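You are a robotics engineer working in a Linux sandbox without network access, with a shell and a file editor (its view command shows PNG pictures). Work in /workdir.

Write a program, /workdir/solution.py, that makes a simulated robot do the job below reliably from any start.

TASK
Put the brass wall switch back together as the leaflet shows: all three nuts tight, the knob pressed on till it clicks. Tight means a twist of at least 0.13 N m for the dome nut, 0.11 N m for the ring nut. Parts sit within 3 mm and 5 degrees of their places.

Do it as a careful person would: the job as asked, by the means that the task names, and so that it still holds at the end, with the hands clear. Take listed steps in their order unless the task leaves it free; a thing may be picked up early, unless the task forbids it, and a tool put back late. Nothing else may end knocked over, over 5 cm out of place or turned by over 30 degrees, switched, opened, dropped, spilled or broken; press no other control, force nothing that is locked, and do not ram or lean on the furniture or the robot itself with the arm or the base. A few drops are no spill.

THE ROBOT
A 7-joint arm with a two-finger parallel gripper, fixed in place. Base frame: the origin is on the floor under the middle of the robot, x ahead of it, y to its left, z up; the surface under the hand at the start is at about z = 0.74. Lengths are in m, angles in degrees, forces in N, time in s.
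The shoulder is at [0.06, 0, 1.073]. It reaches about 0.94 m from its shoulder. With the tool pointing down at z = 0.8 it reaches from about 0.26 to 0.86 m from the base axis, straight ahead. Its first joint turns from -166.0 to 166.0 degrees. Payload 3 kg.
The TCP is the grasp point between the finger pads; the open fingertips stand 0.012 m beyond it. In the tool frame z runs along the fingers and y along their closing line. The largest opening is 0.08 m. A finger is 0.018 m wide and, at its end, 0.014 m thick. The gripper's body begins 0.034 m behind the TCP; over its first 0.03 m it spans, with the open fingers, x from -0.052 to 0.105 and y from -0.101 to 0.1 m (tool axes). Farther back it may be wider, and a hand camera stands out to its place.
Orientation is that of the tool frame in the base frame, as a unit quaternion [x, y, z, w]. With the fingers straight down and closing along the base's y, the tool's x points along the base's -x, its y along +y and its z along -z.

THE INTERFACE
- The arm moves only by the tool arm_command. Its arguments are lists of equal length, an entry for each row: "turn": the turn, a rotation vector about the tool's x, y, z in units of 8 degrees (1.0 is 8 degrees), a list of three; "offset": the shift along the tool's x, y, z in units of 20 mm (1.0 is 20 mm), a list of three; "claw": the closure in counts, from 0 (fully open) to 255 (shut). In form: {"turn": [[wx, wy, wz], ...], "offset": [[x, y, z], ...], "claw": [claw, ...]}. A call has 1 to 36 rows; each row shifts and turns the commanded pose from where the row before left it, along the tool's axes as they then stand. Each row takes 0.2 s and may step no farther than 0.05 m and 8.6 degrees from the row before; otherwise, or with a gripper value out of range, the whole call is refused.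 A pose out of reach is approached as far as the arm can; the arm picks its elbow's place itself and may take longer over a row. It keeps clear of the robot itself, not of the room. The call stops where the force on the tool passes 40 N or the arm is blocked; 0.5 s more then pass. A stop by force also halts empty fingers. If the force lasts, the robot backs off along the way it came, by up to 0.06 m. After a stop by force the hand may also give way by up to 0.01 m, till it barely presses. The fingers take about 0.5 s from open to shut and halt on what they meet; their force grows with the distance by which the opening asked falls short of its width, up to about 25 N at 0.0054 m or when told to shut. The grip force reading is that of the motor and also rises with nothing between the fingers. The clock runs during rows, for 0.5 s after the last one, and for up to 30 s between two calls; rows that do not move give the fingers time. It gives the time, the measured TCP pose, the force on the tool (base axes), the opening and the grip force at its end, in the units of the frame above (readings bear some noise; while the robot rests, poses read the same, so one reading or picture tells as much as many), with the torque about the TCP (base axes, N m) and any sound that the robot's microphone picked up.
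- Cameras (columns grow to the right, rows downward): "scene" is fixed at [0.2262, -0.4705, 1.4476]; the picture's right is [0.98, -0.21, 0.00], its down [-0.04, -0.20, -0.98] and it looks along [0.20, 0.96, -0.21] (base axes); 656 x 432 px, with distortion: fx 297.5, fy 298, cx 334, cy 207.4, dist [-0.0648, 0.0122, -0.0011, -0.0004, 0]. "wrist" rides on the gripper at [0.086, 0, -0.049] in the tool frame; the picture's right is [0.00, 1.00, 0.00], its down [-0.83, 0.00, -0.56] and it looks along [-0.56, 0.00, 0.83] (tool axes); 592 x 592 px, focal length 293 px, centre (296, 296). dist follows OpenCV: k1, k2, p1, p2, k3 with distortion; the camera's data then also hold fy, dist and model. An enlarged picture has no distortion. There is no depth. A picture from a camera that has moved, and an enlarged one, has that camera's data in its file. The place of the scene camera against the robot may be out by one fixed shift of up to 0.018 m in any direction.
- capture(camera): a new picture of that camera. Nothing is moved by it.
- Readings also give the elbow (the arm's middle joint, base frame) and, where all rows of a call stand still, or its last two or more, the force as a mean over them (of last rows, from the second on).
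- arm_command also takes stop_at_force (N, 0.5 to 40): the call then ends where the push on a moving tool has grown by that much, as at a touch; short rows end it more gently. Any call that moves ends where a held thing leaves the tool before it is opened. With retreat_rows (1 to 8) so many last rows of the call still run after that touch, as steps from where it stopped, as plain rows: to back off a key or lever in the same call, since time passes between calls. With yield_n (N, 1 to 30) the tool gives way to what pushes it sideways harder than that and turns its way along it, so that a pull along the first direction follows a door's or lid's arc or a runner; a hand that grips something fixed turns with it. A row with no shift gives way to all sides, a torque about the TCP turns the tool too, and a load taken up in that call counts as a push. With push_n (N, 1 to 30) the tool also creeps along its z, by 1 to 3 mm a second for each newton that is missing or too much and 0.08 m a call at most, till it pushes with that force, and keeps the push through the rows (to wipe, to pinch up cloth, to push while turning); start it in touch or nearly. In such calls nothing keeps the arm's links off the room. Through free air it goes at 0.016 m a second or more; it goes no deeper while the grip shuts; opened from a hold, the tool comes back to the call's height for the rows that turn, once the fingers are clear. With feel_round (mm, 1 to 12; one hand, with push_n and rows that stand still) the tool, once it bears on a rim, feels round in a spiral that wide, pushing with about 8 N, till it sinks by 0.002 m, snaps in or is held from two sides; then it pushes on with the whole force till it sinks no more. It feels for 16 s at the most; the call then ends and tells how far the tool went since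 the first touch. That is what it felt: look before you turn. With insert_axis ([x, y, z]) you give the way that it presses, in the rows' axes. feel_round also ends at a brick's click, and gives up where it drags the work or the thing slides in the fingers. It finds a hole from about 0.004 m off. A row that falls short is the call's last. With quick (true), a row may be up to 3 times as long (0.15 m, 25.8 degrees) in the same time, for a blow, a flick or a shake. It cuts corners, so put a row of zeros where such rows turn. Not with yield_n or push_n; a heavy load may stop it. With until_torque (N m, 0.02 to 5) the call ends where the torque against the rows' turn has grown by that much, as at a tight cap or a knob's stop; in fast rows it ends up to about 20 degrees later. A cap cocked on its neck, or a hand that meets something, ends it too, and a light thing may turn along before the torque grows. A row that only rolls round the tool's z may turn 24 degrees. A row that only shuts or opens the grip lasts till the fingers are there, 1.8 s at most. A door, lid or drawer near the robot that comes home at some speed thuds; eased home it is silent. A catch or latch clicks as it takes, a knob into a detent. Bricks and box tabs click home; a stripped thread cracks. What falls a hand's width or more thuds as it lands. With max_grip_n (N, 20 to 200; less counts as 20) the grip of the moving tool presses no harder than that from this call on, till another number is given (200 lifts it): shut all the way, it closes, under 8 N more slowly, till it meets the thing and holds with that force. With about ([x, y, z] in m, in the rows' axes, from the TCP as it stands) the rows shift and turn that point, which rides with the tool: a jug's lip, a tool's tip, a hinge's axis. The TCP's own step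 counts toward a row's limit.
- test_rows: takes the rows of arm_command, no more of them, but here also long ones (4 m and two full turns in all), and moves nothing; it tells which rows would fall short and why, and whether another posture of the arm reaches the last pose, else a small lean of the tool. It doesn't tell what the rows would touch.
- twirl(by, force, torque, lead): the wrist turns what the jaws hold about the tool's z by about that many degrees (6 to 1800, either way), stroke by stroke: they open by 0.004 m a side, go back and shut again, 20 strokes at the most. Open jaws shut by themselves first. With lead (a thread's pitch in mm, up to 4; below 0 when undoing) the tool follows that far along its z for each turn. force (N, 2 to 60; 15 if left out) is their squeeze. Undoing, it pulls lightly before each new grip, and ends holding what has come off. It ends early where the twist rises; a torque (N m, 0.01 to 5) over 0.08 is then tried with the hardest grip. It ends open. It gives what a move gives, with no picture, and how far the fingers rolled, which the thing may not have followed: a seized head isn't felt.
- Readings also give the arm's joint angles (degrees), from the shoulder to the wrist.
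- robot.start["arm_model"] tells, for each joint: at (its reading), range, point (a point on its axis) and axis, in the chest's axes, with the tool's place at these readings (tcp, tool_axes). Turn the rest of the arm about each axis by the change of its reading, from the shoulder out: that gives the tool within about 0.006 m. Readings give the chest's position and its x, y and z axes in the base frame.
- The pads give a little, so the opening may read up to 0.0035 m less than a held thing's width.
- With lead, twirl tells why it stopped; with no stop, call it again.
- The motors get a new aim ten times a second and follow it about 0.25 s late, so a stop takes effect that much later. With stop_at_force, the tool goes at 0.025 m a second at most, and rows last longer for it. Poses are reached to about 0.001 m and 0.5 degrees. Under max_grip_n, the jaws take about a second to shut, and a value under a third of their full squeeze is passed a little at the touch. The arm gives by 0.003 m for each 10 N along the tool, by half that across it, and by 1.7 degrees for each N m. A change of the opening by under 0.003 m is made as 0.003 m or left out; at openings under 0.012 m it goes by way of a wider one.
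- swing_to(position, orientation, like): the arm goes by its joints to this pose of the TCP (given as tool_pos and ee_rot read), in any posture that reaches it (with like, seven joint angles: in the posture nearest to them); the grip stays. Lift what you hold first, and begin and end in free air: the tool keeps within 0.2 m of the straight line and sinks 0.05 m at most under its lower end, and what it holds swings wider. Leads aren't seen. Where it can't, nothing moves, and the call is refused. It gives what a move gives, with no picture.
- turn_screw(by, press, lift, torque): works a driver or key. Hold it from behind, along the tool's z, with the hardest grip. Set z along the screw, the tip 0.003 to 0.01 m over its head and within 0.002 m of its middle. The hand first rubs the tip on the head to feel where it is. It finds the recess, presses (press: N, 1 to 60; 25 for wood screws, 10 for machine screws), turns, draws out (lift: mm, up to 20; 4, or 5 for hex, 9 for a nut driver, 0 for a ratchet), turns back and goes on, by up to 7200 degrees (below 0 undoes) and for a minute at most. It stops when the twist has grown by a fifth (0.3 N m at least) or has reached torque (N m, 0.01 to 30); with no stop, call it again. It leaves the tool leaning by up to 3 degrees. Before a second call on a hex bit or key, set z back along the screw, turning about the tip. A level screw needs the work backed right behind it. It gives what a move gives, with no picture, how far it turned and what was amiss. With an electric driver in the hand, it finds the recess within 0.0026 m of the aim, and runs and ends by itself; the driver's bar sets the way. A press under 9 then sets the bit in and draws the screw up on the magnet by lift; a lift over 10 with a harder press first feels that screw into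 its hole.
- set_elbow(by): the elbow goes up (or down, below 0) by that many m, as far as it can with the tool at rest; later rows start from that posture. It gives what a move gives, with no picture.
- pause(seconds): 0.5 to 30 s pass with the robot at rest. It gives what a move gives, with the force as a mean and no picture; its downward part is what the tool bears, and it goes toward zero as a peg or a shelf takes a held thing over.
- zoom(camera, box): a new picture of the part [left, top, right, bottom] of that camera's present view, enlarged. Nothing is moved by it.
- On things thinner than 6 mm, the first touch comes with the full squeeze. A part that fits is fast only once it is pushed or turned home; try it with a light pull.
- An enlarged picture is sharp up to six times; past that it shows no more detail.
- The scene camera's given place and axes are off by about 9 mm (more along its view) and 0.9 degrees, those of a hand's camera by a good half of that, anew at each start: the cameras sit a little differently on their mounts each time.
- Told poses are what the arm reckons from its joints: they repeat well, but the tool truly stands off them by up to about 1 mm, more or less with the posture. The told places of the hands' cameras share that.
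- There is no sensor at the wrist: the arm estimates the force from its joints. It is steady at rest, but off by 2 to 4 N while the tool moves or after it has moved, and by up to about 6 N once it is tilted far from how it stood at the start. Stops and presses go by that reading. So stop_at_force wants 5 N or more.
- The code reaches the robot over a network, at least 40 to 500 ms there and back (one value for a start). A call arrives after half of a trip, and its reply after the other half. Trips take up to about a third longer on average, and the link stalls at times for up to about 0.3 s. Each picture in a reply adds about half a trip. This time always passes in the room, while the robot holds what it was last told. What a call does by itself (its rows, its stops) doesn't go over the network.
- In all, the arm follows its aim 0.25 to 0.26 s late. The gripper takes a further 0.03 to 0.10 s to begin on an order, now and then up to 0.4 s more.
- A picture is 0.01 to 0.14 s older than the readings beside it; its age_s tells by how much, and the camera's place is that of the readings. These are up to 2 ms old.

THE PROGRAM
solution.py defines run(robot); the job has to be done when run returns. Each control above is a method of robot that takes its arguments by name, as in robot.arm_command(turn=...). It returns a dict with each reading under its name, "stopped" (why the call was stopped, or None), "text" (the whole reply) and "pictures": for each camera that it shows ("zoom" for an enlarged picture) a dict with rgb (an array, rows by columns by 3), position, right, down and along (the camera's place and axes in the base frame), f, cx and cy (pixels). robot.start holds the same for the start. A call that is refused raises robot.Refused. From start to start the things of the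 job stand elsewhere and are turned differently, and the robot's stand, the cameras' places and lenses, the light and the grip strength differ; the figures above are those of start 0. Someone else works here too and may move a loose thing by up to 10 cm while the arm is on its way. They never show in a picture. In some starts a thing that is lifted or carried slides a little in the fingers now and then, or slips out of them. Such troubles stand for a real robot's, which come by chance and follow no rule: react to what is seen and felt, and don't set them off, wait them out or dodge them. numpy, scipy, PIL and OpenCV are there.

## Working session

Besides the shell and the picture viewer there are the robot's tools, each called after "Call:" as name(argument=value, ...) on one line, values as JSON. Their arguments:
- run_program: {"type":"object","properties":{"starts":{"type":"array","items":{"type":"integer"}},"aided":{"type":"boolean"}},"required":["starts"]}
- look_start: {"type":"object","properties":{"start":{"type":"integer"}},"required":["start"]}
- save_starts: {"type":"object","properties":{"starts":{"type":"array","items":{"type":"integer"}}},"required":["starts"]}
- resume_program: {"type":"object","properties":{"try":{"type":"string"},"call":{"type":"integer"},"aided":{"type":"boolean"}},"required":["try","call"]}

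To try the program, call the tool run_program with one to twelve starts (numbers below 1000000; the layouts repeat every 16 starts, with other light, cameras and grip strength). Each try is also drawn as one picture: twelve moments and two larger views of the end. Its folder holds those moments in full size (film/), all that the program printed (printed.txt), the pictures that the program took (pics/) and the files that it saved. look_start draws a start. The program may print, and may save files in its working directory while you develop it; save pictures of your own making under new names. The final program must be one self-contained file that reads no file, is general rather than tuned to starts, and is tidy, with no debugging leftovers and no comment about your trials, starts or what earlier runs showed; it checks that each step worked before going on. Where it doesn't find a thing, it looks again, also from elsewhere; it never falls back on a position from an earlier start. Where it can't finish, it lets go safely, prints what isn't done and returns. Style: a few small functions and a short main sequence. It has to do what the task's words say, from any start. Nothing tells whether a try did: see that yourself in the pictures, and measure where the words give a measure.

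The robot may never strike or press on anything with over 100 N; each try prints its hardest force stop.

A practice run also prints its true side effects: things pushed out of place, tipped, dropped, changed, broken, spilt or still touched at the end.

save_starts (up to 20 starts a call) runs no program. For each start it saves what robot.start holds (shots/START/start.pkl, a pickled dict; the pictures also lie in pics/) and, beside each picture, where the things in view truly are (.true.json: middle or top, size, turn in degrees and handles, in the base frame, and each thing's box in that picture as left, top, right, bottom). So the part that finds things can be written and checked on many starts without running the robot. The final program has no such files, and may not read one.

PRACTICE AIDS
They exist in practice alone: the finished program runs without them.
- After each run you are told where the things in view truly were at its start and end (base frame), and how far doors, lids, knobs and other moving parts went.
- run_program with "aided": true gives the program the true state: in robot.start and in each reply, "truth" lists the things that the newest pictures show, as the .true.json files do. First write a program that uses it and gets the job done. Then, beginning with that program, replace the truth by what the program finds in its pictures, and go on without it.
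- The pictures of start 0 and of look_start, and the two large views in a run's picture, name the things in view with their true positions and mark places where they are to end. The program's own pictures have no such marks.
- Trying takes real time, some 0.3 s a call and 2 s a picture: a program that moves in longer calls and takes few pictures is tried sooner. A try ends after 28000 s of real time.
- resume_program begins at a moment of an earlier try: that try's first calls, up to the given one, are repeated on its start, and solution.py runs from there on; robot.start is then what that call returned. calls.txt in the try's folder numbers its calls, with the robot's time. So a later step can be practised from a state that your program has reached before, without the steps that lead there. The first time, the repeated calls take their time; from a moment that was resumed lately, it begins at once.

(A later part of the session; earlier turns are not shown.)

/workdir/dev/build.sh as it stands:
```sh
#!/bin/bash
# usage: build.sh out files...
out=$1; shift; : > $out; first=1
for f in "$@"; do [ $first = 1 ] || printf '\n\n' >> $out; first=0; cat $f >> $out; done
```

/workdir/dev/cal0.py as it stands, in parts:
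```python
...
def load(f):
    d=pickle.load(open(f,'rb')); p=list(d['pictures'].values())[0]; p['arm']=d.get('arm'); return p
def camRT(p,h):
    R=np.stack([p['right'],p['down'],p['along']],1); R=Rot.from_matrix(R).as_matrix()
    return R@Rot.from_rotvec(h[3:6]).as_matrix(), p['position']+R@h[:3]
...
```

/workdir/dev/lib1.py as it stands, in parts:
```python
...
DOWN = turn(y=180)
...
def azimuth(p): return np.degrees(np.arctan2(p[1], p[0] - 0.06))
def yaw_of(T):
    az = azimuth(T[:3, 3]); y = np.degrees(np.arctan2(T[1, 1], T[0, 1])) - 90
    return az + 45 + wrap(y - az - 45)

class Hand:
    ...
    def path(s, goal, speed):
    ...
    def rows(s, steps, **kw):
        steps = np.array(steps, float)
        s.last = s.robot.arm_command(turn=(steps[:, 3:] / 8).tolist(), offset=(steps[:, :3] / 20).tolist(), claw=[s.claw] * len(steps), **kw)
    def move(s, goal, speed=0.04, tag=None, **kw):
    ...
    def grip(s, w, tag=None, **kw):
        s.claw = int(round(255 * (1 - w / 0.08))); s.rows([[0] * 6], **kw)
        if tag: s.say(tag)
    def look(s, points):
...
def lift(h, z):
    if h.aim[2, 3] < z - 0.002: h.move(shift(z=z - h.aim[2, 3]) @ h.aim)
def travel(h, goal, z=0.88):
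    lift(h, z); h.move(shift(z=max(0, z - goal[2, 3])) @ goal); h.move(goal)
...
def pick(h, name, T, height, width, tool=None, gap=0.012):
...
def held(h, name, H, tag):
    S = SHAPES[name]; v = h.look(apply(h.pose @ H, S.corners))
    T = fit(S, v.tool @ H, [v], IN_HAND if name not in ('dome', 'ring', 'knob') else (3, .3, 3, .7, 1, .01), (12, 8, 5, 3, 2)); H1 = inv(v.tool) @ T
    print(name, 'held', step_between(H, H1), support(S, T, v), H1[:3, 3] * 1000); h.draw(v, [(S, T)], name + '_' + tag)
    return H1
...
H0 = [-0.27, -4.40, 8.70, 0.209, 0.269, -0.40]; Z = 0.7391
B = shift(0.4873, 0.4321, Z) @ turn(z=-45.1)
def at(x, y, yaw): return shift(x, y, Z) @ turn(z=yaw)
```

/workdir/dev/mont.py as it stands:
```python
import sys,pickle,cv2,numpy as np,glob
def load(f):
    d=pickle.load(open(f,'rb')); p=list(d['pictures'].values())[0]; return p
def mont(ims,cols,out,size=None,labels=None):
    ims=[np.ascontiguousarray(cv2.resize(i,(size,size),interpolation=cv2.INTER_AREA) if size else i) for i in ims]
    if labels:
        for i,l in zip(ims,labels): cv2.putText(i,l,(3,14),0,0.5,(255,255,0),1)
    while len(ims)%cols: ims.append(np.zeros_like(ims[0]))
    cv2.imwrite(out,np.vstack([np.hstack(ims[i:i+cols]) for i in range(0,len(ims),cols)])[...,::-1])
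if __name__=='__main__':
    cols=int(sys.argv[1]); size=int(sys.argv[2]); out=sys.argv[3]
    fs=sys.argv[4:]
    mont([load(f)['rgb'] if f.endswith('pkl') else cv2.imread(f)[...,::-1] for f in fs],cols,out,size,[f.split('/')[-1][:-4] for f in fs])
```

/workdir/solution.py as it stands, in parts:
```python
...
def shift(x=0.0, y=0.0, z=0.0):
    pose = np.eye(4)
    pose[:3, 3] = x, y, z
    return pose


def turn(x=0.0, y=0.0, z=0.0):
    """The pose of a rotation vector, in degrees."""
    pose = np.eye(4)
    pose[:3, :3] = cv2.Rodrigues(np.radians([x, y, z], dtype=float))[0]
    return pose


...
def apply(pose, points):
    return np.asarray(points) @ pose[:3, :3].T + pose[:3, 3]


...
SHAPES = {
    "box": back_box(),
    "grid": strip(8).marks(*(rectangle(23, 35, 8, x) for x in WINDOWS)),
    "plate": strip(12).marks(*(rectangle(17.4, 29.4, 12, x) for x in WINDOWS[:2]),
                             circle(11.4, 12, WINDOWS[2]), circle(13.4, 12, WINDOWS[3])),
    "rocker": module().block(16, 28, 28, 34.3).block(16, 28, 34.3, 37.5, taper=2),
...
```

Call:
resume_program(try="runs/010_start0", call=141, aided=true)

```text
start 0: the program ran to its end; ended at 476 s after 104 calls; force stops 0; side effects: none; picture: runs/012_start0/film.png
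truly, at the start (base frame, m): switch grid middle [0.227, 0.677, 0.744], turned 51.0 degrees; rocker switch middle [0.3, 0.531, 0.759], turned 118.0 degrees; rocker switch middle [0.308, 0.387, 0.759], turned -137.0 degrees; dimmer module middle [0.551, 0.47, 0.766], turned -57.0 degrees; pilot lamp middle [0.38, 0.591, 0.759], turned 115.0 degrees; brass cover plate middle [0.719, 0.221, 0.746], turned 36.0 degrees; dome nut middle [0.365, 0.44, 0.747], turned 166.0 degrees; dome nut middle [0.279, 0.448, 0.747], turned 37.0 degrees; ring nut middle [0.596, 0.348, 0.744], turned -143.0 degrees; dimmer knob middle [0.566, 0.188, 0.75], turned 117.0 degrees
truly, at the end (base frame, m): switch grid middle [0.487, 0.432, 0.787], turned 135.0 degrees; rocker switch middle [0.476, 0.443, 0.79], turned 135.0 degrees; rocker switch middle [0.454, 0.465, 0.79], turned -45.0 degrees; dimmer module middle [0.498, 0.42, 0.797], turned -45.0 degrees; pilot lamp middle [0.519, 0.399, 0.79], turned 135.0 degrees; brass cover plate middle [0.487, 0.432, 0.797], turned -45.0 degrees; dome nut middle [0.365, 0.44, 0.747], turned 166.0 degrees; dome nut middle [0.541, 0.378, 0.811], turned 165.0 degrees; ring nut middle [0.596, 0.348, 0.744], turned -143.0 degrees; dimmer knob middle [0.566, 0.188, 0.75], turned 117.0 degrees; leaflet middle [0.643, 0.592, 0.873], turned -45.0 degrees
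free yaw -24.96 z 0.8158 F [-1.6, -2.2, 1.6] T [-0.08, -0.08, -0.08, -0.06, -0.06, -0.07, -0.06, -0.05, -0.09] -0.069 0.0277 None [(172.0, 0.811)] []
grip yaw -24.96 z 0.8158 F [-1.6, -2.5, 0.0] T [-0.09, -0.06, -0.02, -0.08, -0.11] -0.068 0.0172 None [(173.0, 0.811)] []
turn2 yaw -26.71 z 0.8158 F [-0.7, -0.1, 1.0] T [0.0, -0.01, -0.09, -0.08, -0.04] -0.055 0.0172 None [(173.0, 0.811)] []
turn2 yaw -28.82 z 0.8158 F [-1.3, -2.4, 0.5] T [0.02, -0.03, 0.01, -0.06, -0.1] -0.045 0.017 None [(172.0, 0.811)] []
turn2 yaw -30.96 z 0.8158 F [0.5, -0.6, 0.0] T [-0.03, -0.15, -0.1, -0.13, -0.13] -0.128 0.017 None [(172.0, 0.811)] []
turn2 yaw -32.77 z 0.8158 F [-2.0, -2.2, 0.0] T [-0.13, -0.17, -0.15, -0.18, -0.19] -0.172 0.017 None [(172.0, 0.811)] []
turn2 yaw -34.91 z 0.8158 F [-0.5, -0.3, 0.4] T [-0.08, -0.13, -0.18, -0.12, -0.14] -0.143 0.017 None [(172.0, 0.811)] []
turn2 yaw -36.72 z 0.8158 F [0.2, -0.4, 0.0] T [0.01, -0.05, -0.07, -0.06, -0.06] -0.060 0.017 None [(172.0, 0.811)] []
turn8 yaw -44.67 z 0.8158 F [-0.2, -1.6, -0.5] T [0.07, 0.02, 0.01, 0.0, 0.03] 0.015 0.017 None [(168.0, 0.811)] []
turn8 yaw -52.98 z 0.8158 F [5.1, -0.2, 1.9] T [0.05, -0.01, -0.04, -0.06, -0.04] -0.037 0.017 None [(165.0, 0.811)] []
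turn8 yaw -61.02 z 0.8158 F [-1.8, -0.7, 2.1] T [0.11, 0.02, 0.0, -0.03, -0.03] -0.010 0.0172 None [(165.0, 0.811)] []
open yaw -61.02 z 0.8158 F [-0.4, -0.2, 0.7] T [-0.04, -0.04, -0.03, -0.03, -0.02, -0.01, -0.01, -0.04, -0.03] -0.026 0.0262 None [(165.0, 0.811)] []
back yaw -28.85 z 0.8158 F [-0.2, -0.8, -1.6] T [0.03, 0.02, 0.03, 0.02, 0.0] 0.018 0.0262 None [(165.0, 0.811)] []
grip yaw -28.85 z 0.8158 F [0.1, -0.8, -1.5] T [0.01, 0.0, 0.07, 0.02, 0.02] 0.028 0.0172 None [(165.0, 0.811)] []
turn8 yaw -36.98 z 0.8158 F [0.4, -0.4, -0.8] T [-0.02, -0.05, -0.07, -0.06, -0.04] -0.055 0.017 None [(165.0, 0.811)] []
turn8 yaw -45.03 z 0.8158 F [-0.8, -3.4, 1.4] T [0.11, 0.07, 0.02, 0.01, -0.01] 0.023 0.017 None [(165.0, 0.811)] []
turn8 yaw -52.87 z 0.8158 F [4.2, -1.3, -0.4] T [0.01, -0.01, -0.04, -0.05, -0.03] -0.033 0.017 None [(165.0, 0.811)] []
open yaw -52.87 z 0.8158 F [1.2, -2.2, -0.4] T [-0.08, -0.06, -0.07, -0.07, -0.07, -0.08, -0.04, -0.09, -0.08] -0.070 0.026 None [(165.0, 0.811)] []
```

```bash
cd /workdir; cat > dev/e8.py <<'E'
def run(robot):
    h = Hand(robot, H0)
    def st(tag, name='ring nut'):
        t = [t for t in h.last.get('truth', []) if t['name'] == name][-1:]
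        print(tag, 'yaw %.1f' % yaw_of(h.pose), (inv(B) @ h.pose)[:3, 3] * 1000, 'F', h.last['wrist_force'], 'T', h.last['torque'][2], h.last['grip_width'], (h.last['stopped'] or '')[:50], [(x['yaw'], x['foot_top_z'], x['tilt']) for x in t], h.last['clock'], round(time.time() - t0))
    import time; t0 = time.time()
    lift(h, 0.9)
    T = at(.5958, .3485, 0)
    H = pick(h, 'ring', T, 0.014, 0.018, tool=T @ shift(z=0.014) @ turn(z=45) @ DOWN)
    H = held(h, 'ring', H, 'h0')
    H = shift(*H[:3, 3]) @ inv(DOWN)
    az = azimuth(B[:3, 3])
    goal = B @ shift(0.0155, 0, 0.069); goal = shift(*goal[:3, 3]) @ turn(z=az + 185) @ inv(H)
    travel(h, shift(z=0.018) @ goal, 0.89)
    h.move(shift(z=0.003) @ goal, 0.003, 'near')
    held(h, 'ring', H, 'h1')
    h.move(shift(z=-0.005) @ goal, 0.0007, 'touch', stop_at_force=5)
    print('nut bottom', (inv(B) @ h.pose @ H)[:3, 3] * 1000); st('touch')
    held(h, 'ring', H, 'h2')
    C = (B @ shift(0.0155, 0, 0.0815))[:3, 3]
    h.rows([[0, 0, 0.1, 0, 0, 23.5]] * 12); st('first')
    h.aim = h.pose
    for k in range(7):
        h.grip(0.024)
        h.move(shift(*C) @ turn(z=yaw_of(h.aim)) @ DOWN) if k == 0 else None
        h.rows([[0, 0, 0, 0, 0, -23.5]] * 12); st('back')
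        if k in (0, 3, 6):
            v = h.look(apply(B @ shift(0.0155, 0, 0.062), SHAPES['ring'].corners * 1.6))
        h.grip(0)
        h.rows([[0, 0, 0, 0, 0, 23.5]] * 12); st('turn')
    h.grip(0.024); st('open')
E
dev/build.sh solution.py src/00* src/10* src/20* src/30* dev/lib1.py dev/e8.py
```

```text
(no output)
```

Call:
resume_program(try="runs/010_start0", call=141, aided=true)

```text
start 0: the program ran to its end; ended at 448 s after 52 calls; force stops 1, the hardest at 40 N; side effects: none; picture: runs/013_start0/film.png
truly, at the start (base frame, m): switch grid middle [0.227, 0.677, 0.744], turned 51.0 degrees; rocker switch middle [0.3, 0.531, 0.759], turned 118.0 degrees; rocker switch middle [0.308, 0.387, 0.759], turned -137.0 degrees; dimmer module middle [0.551, 0.47, 0.766], turned -57.0 degrees; pilot lamp middle [0.38, 0.591, 0.759], turned 115.0 degrees; brass cover plate middle [0.719, 0.221, 0.746], turned 36.0 degrees; dome nut middle [0.365, 0.44, 0.747], turned 166.0 degrees; dome nut middle [0.279, 0.448, 0.747], turned 37.0 degrees; ring nut middle [0.596, 0.348, 0.744], turned -143.0 degrees; dimmer knob middle [0.566, 0.188, 0.75], turned 117.0 degrees
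truly, at the end (base frame, m): switch grid middle [0.487, 0.432, 0.787], turned 135.0 degrees; rocker switch middle [0.475, 0.442, 0.79], turned 135.0 degrees; rocker switch middle [0.454, 0.465, 0.79], turned -45.0 degrees; dimmer module middle [0.498, 0.421, 0.797], turned -45.0 degrees; pilot lamp middle [0.519, 0.399, 0.79], turned 135.0 degrees; brass cover plate middle [0.487, 0.432, 0.797], turned -45.0 degrees; dome nut middle [0.365, 0.44, 0.747], turned 166.0 degrees; dome nut middle [0.541, 0.378, 0.811], turned 173.0 degrees; ring nut middle [0.596, 0.348, 0.744], turned -143.0 degrees; dimmer knob middle [0.566, 0.188, 0.75], turned 117.0 degrees; leaflet middle [0.643, 0.592, 0.873], turned -45.0 degrees
ed z 0.8696 e None F [0.0, -2.2, 0.4] T [0.32, -0.03, -0.09] w 0.0 19.8  370.5 {}
ring held [-0.06 -0.01 -0.2  -0.02 -0.01 -0.  ] 0.04828489571809769 [ 1.04 -0.75 41.9 ]
near z 0.8522 e [ 0.01 -0.08  0.8  -0.1  -0.05 -0.25] F [-1.1, -0.3, -0.7] T [0.15, -0.3, -0.03] w 0.0 19.3  380.2 {}
ring held [-0.41 -0.05  1.16  0.02 -0.26  0.  ] 0.16031207144260406 [ 1.45 -0.8  40.74]
touch z 0.8452 e [ 0.1  -0.28 -0.2  -0.1  -0.05 -0.25] F [-0.6, -2.4, 0.8] T [0.2, -0.26, 0.0] w 0.0 19.4  383.7 {}
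nut bottom [15.28  0.04 64.2 ]
touch yaw 230.6 [ 16.05  -0.89 106.1 ] F [-0.6, -2.4, 0.8] T 0.0 0.0  [(-143.0, [0.74, 0.748], 0)] 383.7 27
ring held [-0.85 -0.09  1.    0.12 -0.1   0.  ] 0.0951019674539566 [ 1.89 -0.84 40.9 ]
first yaw -52.1 [ 15.77  -1.03 105.2 ] F [-0.6, -1.7, -0.8] T 0.07 0.0  [(-143.0, [0.74, 0.748], 0)] 386.9 30
back yaw 230.7 [15.84  0.73 82.1 ] F [2.3, -1.3, 0.1] T -0.15 0.0239  [(-143.0, [0.74, 0.748], 0)] 391.9 37
turn yaw -52.0 [16.76 -0.75 82.3 ] F [-3.9, -3.3, 3.6] T 0.07 0.005  [(-143.0, [0.74, 0.748], 0)] 396.2 52
back yaw 230.6 [16.76  0.24 82.2 ] F [-1.3, -0.8, 2.6] T 0.0 0.0239  [(-143.0, [0.74, 0.748], 0)] 400.8 60
turn yaw -52.3 [16.41 -0.68 82.2 ] F [-1.5, -3.7, 2.7] T -0.05 0.005  [(-143.0, [0.74, 0.748], 0)] 404.8 72
back yaw 6.8 [15.7   1.02 82.5 ] F [0.9, -0.3, -0.4] T -0.14 0.0239 stopped in row 4: the force on the tool passed its [(-143.0, [0.74, 0.748], 0)] 407.6 76
turn yaw 243.3 [16.05 -0.61 84.2 ] F [-6.5, -9.0, 5.1] T -0.09 0.005  [(-143.0, [0.74, 0.748], 0)] 411.2 86
back yaw 165.8 [15.84  1.72 82.7 ] F [-0.1, -0.6, 1.5] T 0.01 0.0241  [(-143.0, [0.74, 0.748], 0)] 415.8 92
turn yaw 243.1 [14.99  0.03 82.4 ] F [-5.9, -4.7, 2.0] T -0.1 0.0053  [(-143.0, [0.74, 0.748], 0)] 420.0 106
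back yaw 165.8 [16.4  1.3 82.4] F [1.5, -0.2, -0.2] T -0.01 0.0241  [(-143.0, [0.74, 0.748], 0)] 424.5 113
turn yaw 243.2 [15.13  0.17 82.4 ] F [-6.2, -3.3, 1.5] T -0.11 0.0053  [(-143.0, [0.74, 0.748], 0)] 428.5 125
back yaw 166.0 [16.12  1.58 82.9 ] F [-1.4, -2.3, -0.5] T 0.03 0.0241  [(-143.0, [0.74, 0.748], 0)] 433.0 130
turn yaw 243.1 [15.34  0.1  83.  ] F [-4.6, -4.5, 3.6] T -0.1 0.005  [(-143.0, [0.74, 0.748], 0)] 437.2 144
back yaw 165.9 [15.77  1.23 82.4 ] F [0.4, -0.9, 0.7] T -0.07 0.0241  [(-143.0, [0.74, 0.748], 0)] 441.7 152
turn yaw 243.2 [15.2  0.1 82.4] F [-6.1, -4.9, 1.1] T -0.05 0.0053  [(-143.0, [0.74, 0.748], 0)] 446.2 167
open yaw 243.0 [14.99  0.03 82.4 ] F [0.1, -1.3, 0.4] T -0.11 0.0241  [(-143.0, [0.74, 0.748], 0)] 447.6 170
```

```bash
cd /workdir; R=runs/013_start0; head -12 $R/printed.txt; python3 dev/mont.py 4 400 tmp/a.png $R/ring_*.png $(ls $R/pics/*zoom.png | tail -3); tail -1 $R/calls.txt
```

```text
ring seen [-0.03  0.35  0.3   0.01 -0.   -0.  ] 0.5911006331443787
down z 0.7808 e [ -2.67   0.51 -27.7   -2.19  -0.41  -0.54] F [1.3, -1.2, -0.4] T [0.28, 0.02, -0.07] w 0.0309 0.1 stopped in row 4: the force on the tool changed by as much a 368.1 {}
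grip z 0.7808 e None F [1.5, -1.7, 0.2] T [0.22, 0.09, -0.15] w 0.0 19.8  369.1 {}
lifted z 0.8696 e None F [0.0, -2.2, 0.4] T [0.32, -0.03, -0.09] w 0.0 19.8  370.5 {}
ring held [-0.06 -0.01 -0.2  -0.02 -0.01 -0.  ] 0.04828489571809769 [ 1.04 -0.75 41.9 ]
near z 0.8522 e [ 0.01 -0.08  0.8  -0.1  -0.05 -0.25] F [-1.1, -0.3, -0.7] T [0.15, -0.3, -0.03] w 0.0 19.3  380.2 {}
ring held [-0.41 -0.05  1.16  0.02 -0.26  0.  ] 0.16031207144260406 [ 1.45 -0.8  40.74]
touch z 0.8452 e [ 0.1  -0.28 -0.2  -0.1  -0.05 -0.25] F [-0.6, -2.4, 0.8] T [0.2, -0.26, 0.0] w 0.0 19.4  383.7 {}
nut bottom [15.28  0.04 64.2 ]
touch yaw 230.6 [ 16.05  -0.89 106.1 ] F [-0.6, -2.4, 0.8] T 0.0 0.0  [(-143.0, [0.74, 0.748], 0)] 383.7 27
ring held [-0.85 -0.09  1.    0.12 -0.1   0.  ] 0.0951019674539566 [ 1.89 -0.84 40.9 ]
first yaw -52.1 [ 15.77  -1.03 105.2 ] F [-0.6, -1.7, -0.8] T 0.07 0.0  [(-143.0, [0.74, 0.748], 0)] 386.9 30
193 447.6 s arm_command
```

View /workdir/tmp/a.png

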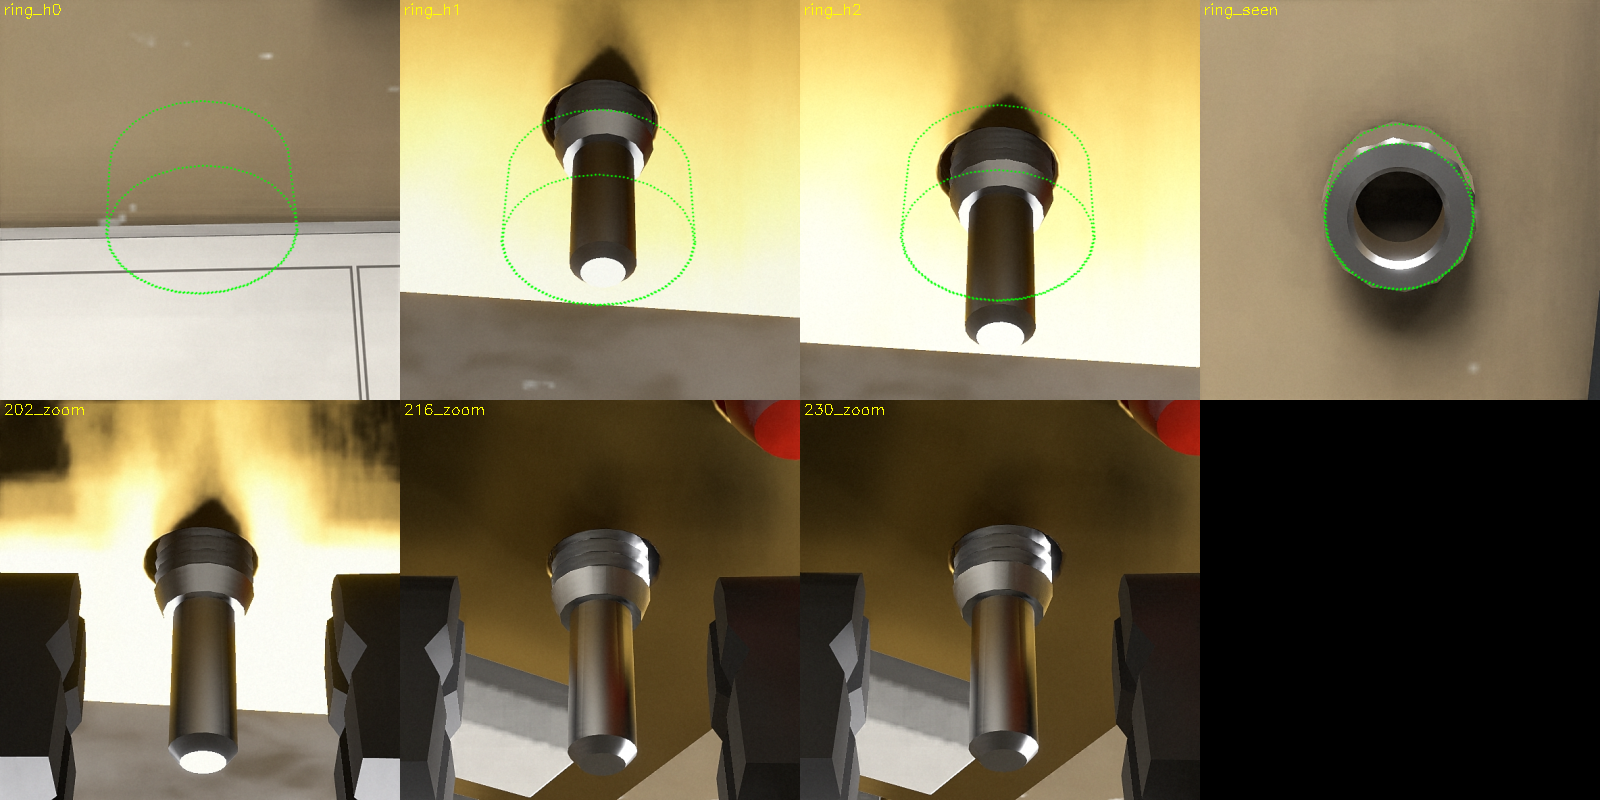

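```bash
cd /workdir; cat > tmp/leaf.py <<'E'
import sys; sys.path.insert(0,'dev')
from cal0 import *
h=np.load('runs/005_start0/h.npy')
def tri(obs):
    A=np.zeros((3,3));b=np.zeros(3)
    for n,u,v in obs:
        p=load(n); Rm,t=camRT(p,h); d=Rm@np.array([(u-p['cx'])/p['f'],(v-p['cy'])/p['f'],1]); d/=np.linalg.norm(d)
        M=np.eye(3)-np.outer(d,d); A+=M;b+=M@t
    return np.linalg.solve(A,b)
R='runs/003_start0/'; s0='shots/0/start.pkl'
p=pickle.load(open(s0,'rb'))['pictures']['wrist']; pickle.dump(dict(pictures=dict(w=p)),open('tmp/s0.pkl','wb'))
for k,o in dict(br=[(R+'z0.pkl',174.5,347),(R+'a0.pkl',166,349),('tmp/s0.pkl',246,397)],bl=[(R+'z1.pkl',1084-592,287),(R+'a0.pkl',434,325),('tmp/s0.pkl',421,288)],tr=[(R+'z2.pkl',198,1110-592),(R+'a0.pkl',133.5,599)]).items():
    print(k,Rot.from_euler('z',45.1,degrees=True).apply(tri(o)-[.4873,.4321,.7391])*1000)
import cv2
from mont import mont
mont([load(f'runs/005_start0/cal{k:02d}.pkl')['rgb'] for k in (0,3,7)],3,'tmp/a.png')
E
python3 tmp/leaf.py
```

```text
br [214.5326 135.1864 -11.6225]
bl [-212.1817  123.7573    7.6971]
tr [204.9286 270.7762 264.5295]
```

View /workdir/tmp/a.png

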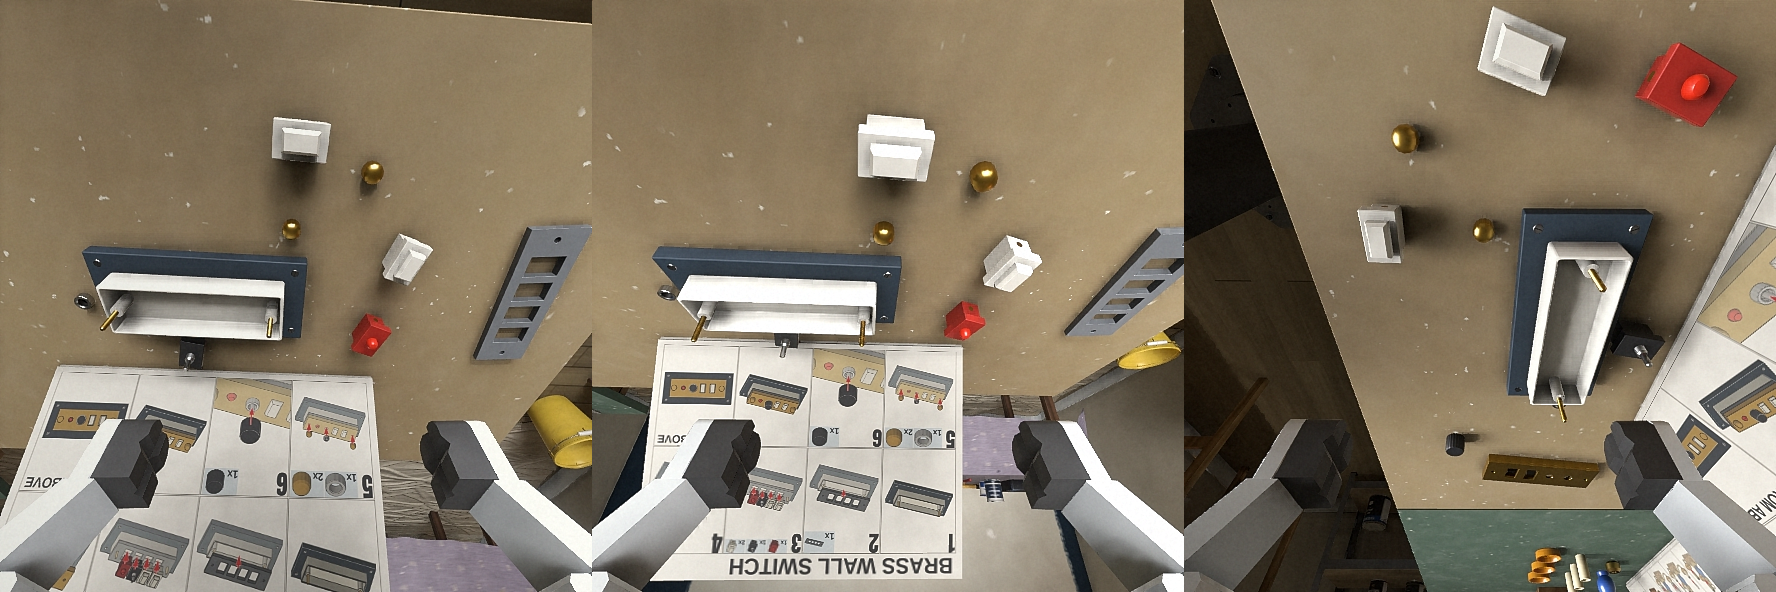

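```bash
cd /workdir; ls; ls src dev runs shots; cat src/00_head.py src/10_geometry.py src/20_parts.py
```

```text
dev
pics
runs
shots
solution.py
src
start0
tmp
dev:
build.sh
cal0.py
e1.py
e2.py
e3.py
e4.py
e5.py
e6.py
e7.py
e8.py
geo.py
lib0.py
lib1.py
mont.py

runs:
002_start1
003_start0
004_start0
005_start0
006_start0
007_start0
008_start0
009_start0
010_start0
011_start0
012_start0
013_start0

shots:
0
1
10
11
12
13
14
15
2
3
4
5
6
7
8
9

src:
00_head.py
10_geometry.py
20_parts.py
30_vision.py
"""Puts the brass wall switch together: grid, four modules, cover plate, three nuts, knob."""
import cv2
import numpy as np
from numpy.linalg import inv, norm
from scipy.spatial import ConvexHull
from scipy.spatial.transform import Rotation
MM = 0.001


def shift(x=0.0, y=0.0, z=0.0):
    pose = np.eye(4)
    pose[:3, 3] = x, y, z
    return pose


def turn(x=0.0, y=0.0, z=0.0):
    """The pose of a rotation vector, in degrees."""
    pose = np.eye(4)
    pose[:3, :3] = cv2.Rodrigues(np.radians([x, y, z], dtype=float))[0]
    return pose


def nudge(step):
    """The pose of a small step: a shift in mm and a rotation vector in degrees."""
    return shift(*np.multiply(step[:3], MM)) @ turn(*step[3:])


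def step_between(start, end):
    """The step, as nudge takes it, that leads from one pose to another."""
    change = inv(start) @ end
    return np.r_[change[:3, 3] / MM, Rotation.from_matrix(change[:3, :3]).as_rotvec(degrees=True)]


def apply(pose, points):
    return np.asarray(points) @ pose[:3, :3].T + pose[:3, 3]


def heading(pose):
    return np.degrees(np.arctan2(pose[1, 0], pose[0, 0]))


def wrap(angle, period=360.0):
    return (angle + period / 2) % period - period / 2


def rectangle(length, width, z, x=0.0):
    return MM * np.array([[x + i * length / 2, j * width / 2, z] for i, j in ((1, 1), (-1, 1), (-1, -1), (1, -1))])


def circle(diameter, z, x=0.0, y=0.0):
    angles = np.linspace(0, 2 * np.pi, 24, endpoint=False)
    return MM * np.c_[x + diameter / 2 * np.cos(angles), y + diameter / 2 * np.sin(angles), np.full(24, z)]


def sides(corners):
    return np.stack([corners, np.roll(corners, -1, 0)], 1)


def half_spaces(corners):
    return np.unique(ConvexHull(corners).equations.round(7), axis=0)


class Shape:
    """A rigid thing as convex solids and the edges that show on it. Its origin is the middle of its foot;
    measures are given in mm."""

    def __init__(self):
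        self.solids, self.rounds, self.edges, self.corners = [], [], np.zeros((0, 2, 3)), np.zeros((0, 3))

    def solid(self, corners):
        self.solids.append(half_spaces(corners))
        self.corners = np.vstack([self.corners, corners])
        return self

    def marks(self, *loops):
        self.edges = np.concatenate([self.edges] + [sides(loop) for loop in loops])
        return self

    def block(self, length, width, bottom, top, taper=0.0):
        low, high = rectangle(length, width, bottom), rectangle(length - 2 * taper, width - 2 * taper, top)
        self.edges = np.concatenate([self.edges, np.stack([low, high], 1)])
        return self.marks(low, high).solid(np.vstack([low, high]))

    def turned(self, *profile, x=0.0):
        """A round solid from its (diameter, height) pairs."""
        self.rounds.append(np.vstack([circle(diameter, z, x) for diameter, z in profile]))
        return self.solid(self.rounds[-1])
STUDS = (-76.0, 76.0)
WINDOWS = (-46.5, -15.5, 15.5, 46.5)


def module():
    return Shape().block(22, 34, 1, 20).block(27, 42, 20, 28)


def back_box():
    box = Shape().block(220, 100, 0, 14).block(176, 58, 14, 42).marks(rectangle(170, 52, 42))
    for x in STUDS:
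        box.turned((5, 42), (5, 68), (3, 70), x=x).marks(circle(7.5, 15, x * 98 / 76, 38), circle(7.5, 15, x * 98 / 76, -38))
    return box


def strip(thickness):
    return Shape().block(176, 58, 0, thickness).marks(*(circle(6, thickness, x) for x in STUDS))


SHAPES = {
    "box": back_box(),
    "grid": strip(8).marks(*(rectangle(23, 35, 8, x) for x in WINDOWS)),
    "plate": strip(12).marks(*(rectangle(17.4, 29.4, 12, x) for x in WINDOWS[:2]),
                             circle(11.4, 12, WINDOWS[2]), circle(13.4, 12, WINDOWS[3])),
    "rocker": module().block(16, 28, 28, 34.3).block(16, 28, 34.3, 37.5, taper=2),
    "dimmer": module().turned((10, 28), (10, 37), (8.5, 38)).turned((6, 38), (6, 50), (4, 51)),
    "lamp": module().turned((12, 28), (12, 33.7), (8, 36.5)).marks(circle(8, 36.5)),
    "dome": Shape().turned((17.7, 0), (17.7, 8.5), (17, 10.2), (15.5, 11.7), (13, 13), (9.6, 14.1), (5.6, 14.8), (1.2, 15)),
    "ring": Shape().turned((17.5, 0), (17.5, 8)).marks(circle(17.3, 8), circle(10.6, 7.6)),
    "knob": Shape().turned((26.8, 0), (26.8, 17), (24, 20)).marks(circle(24, 20)),
}
```

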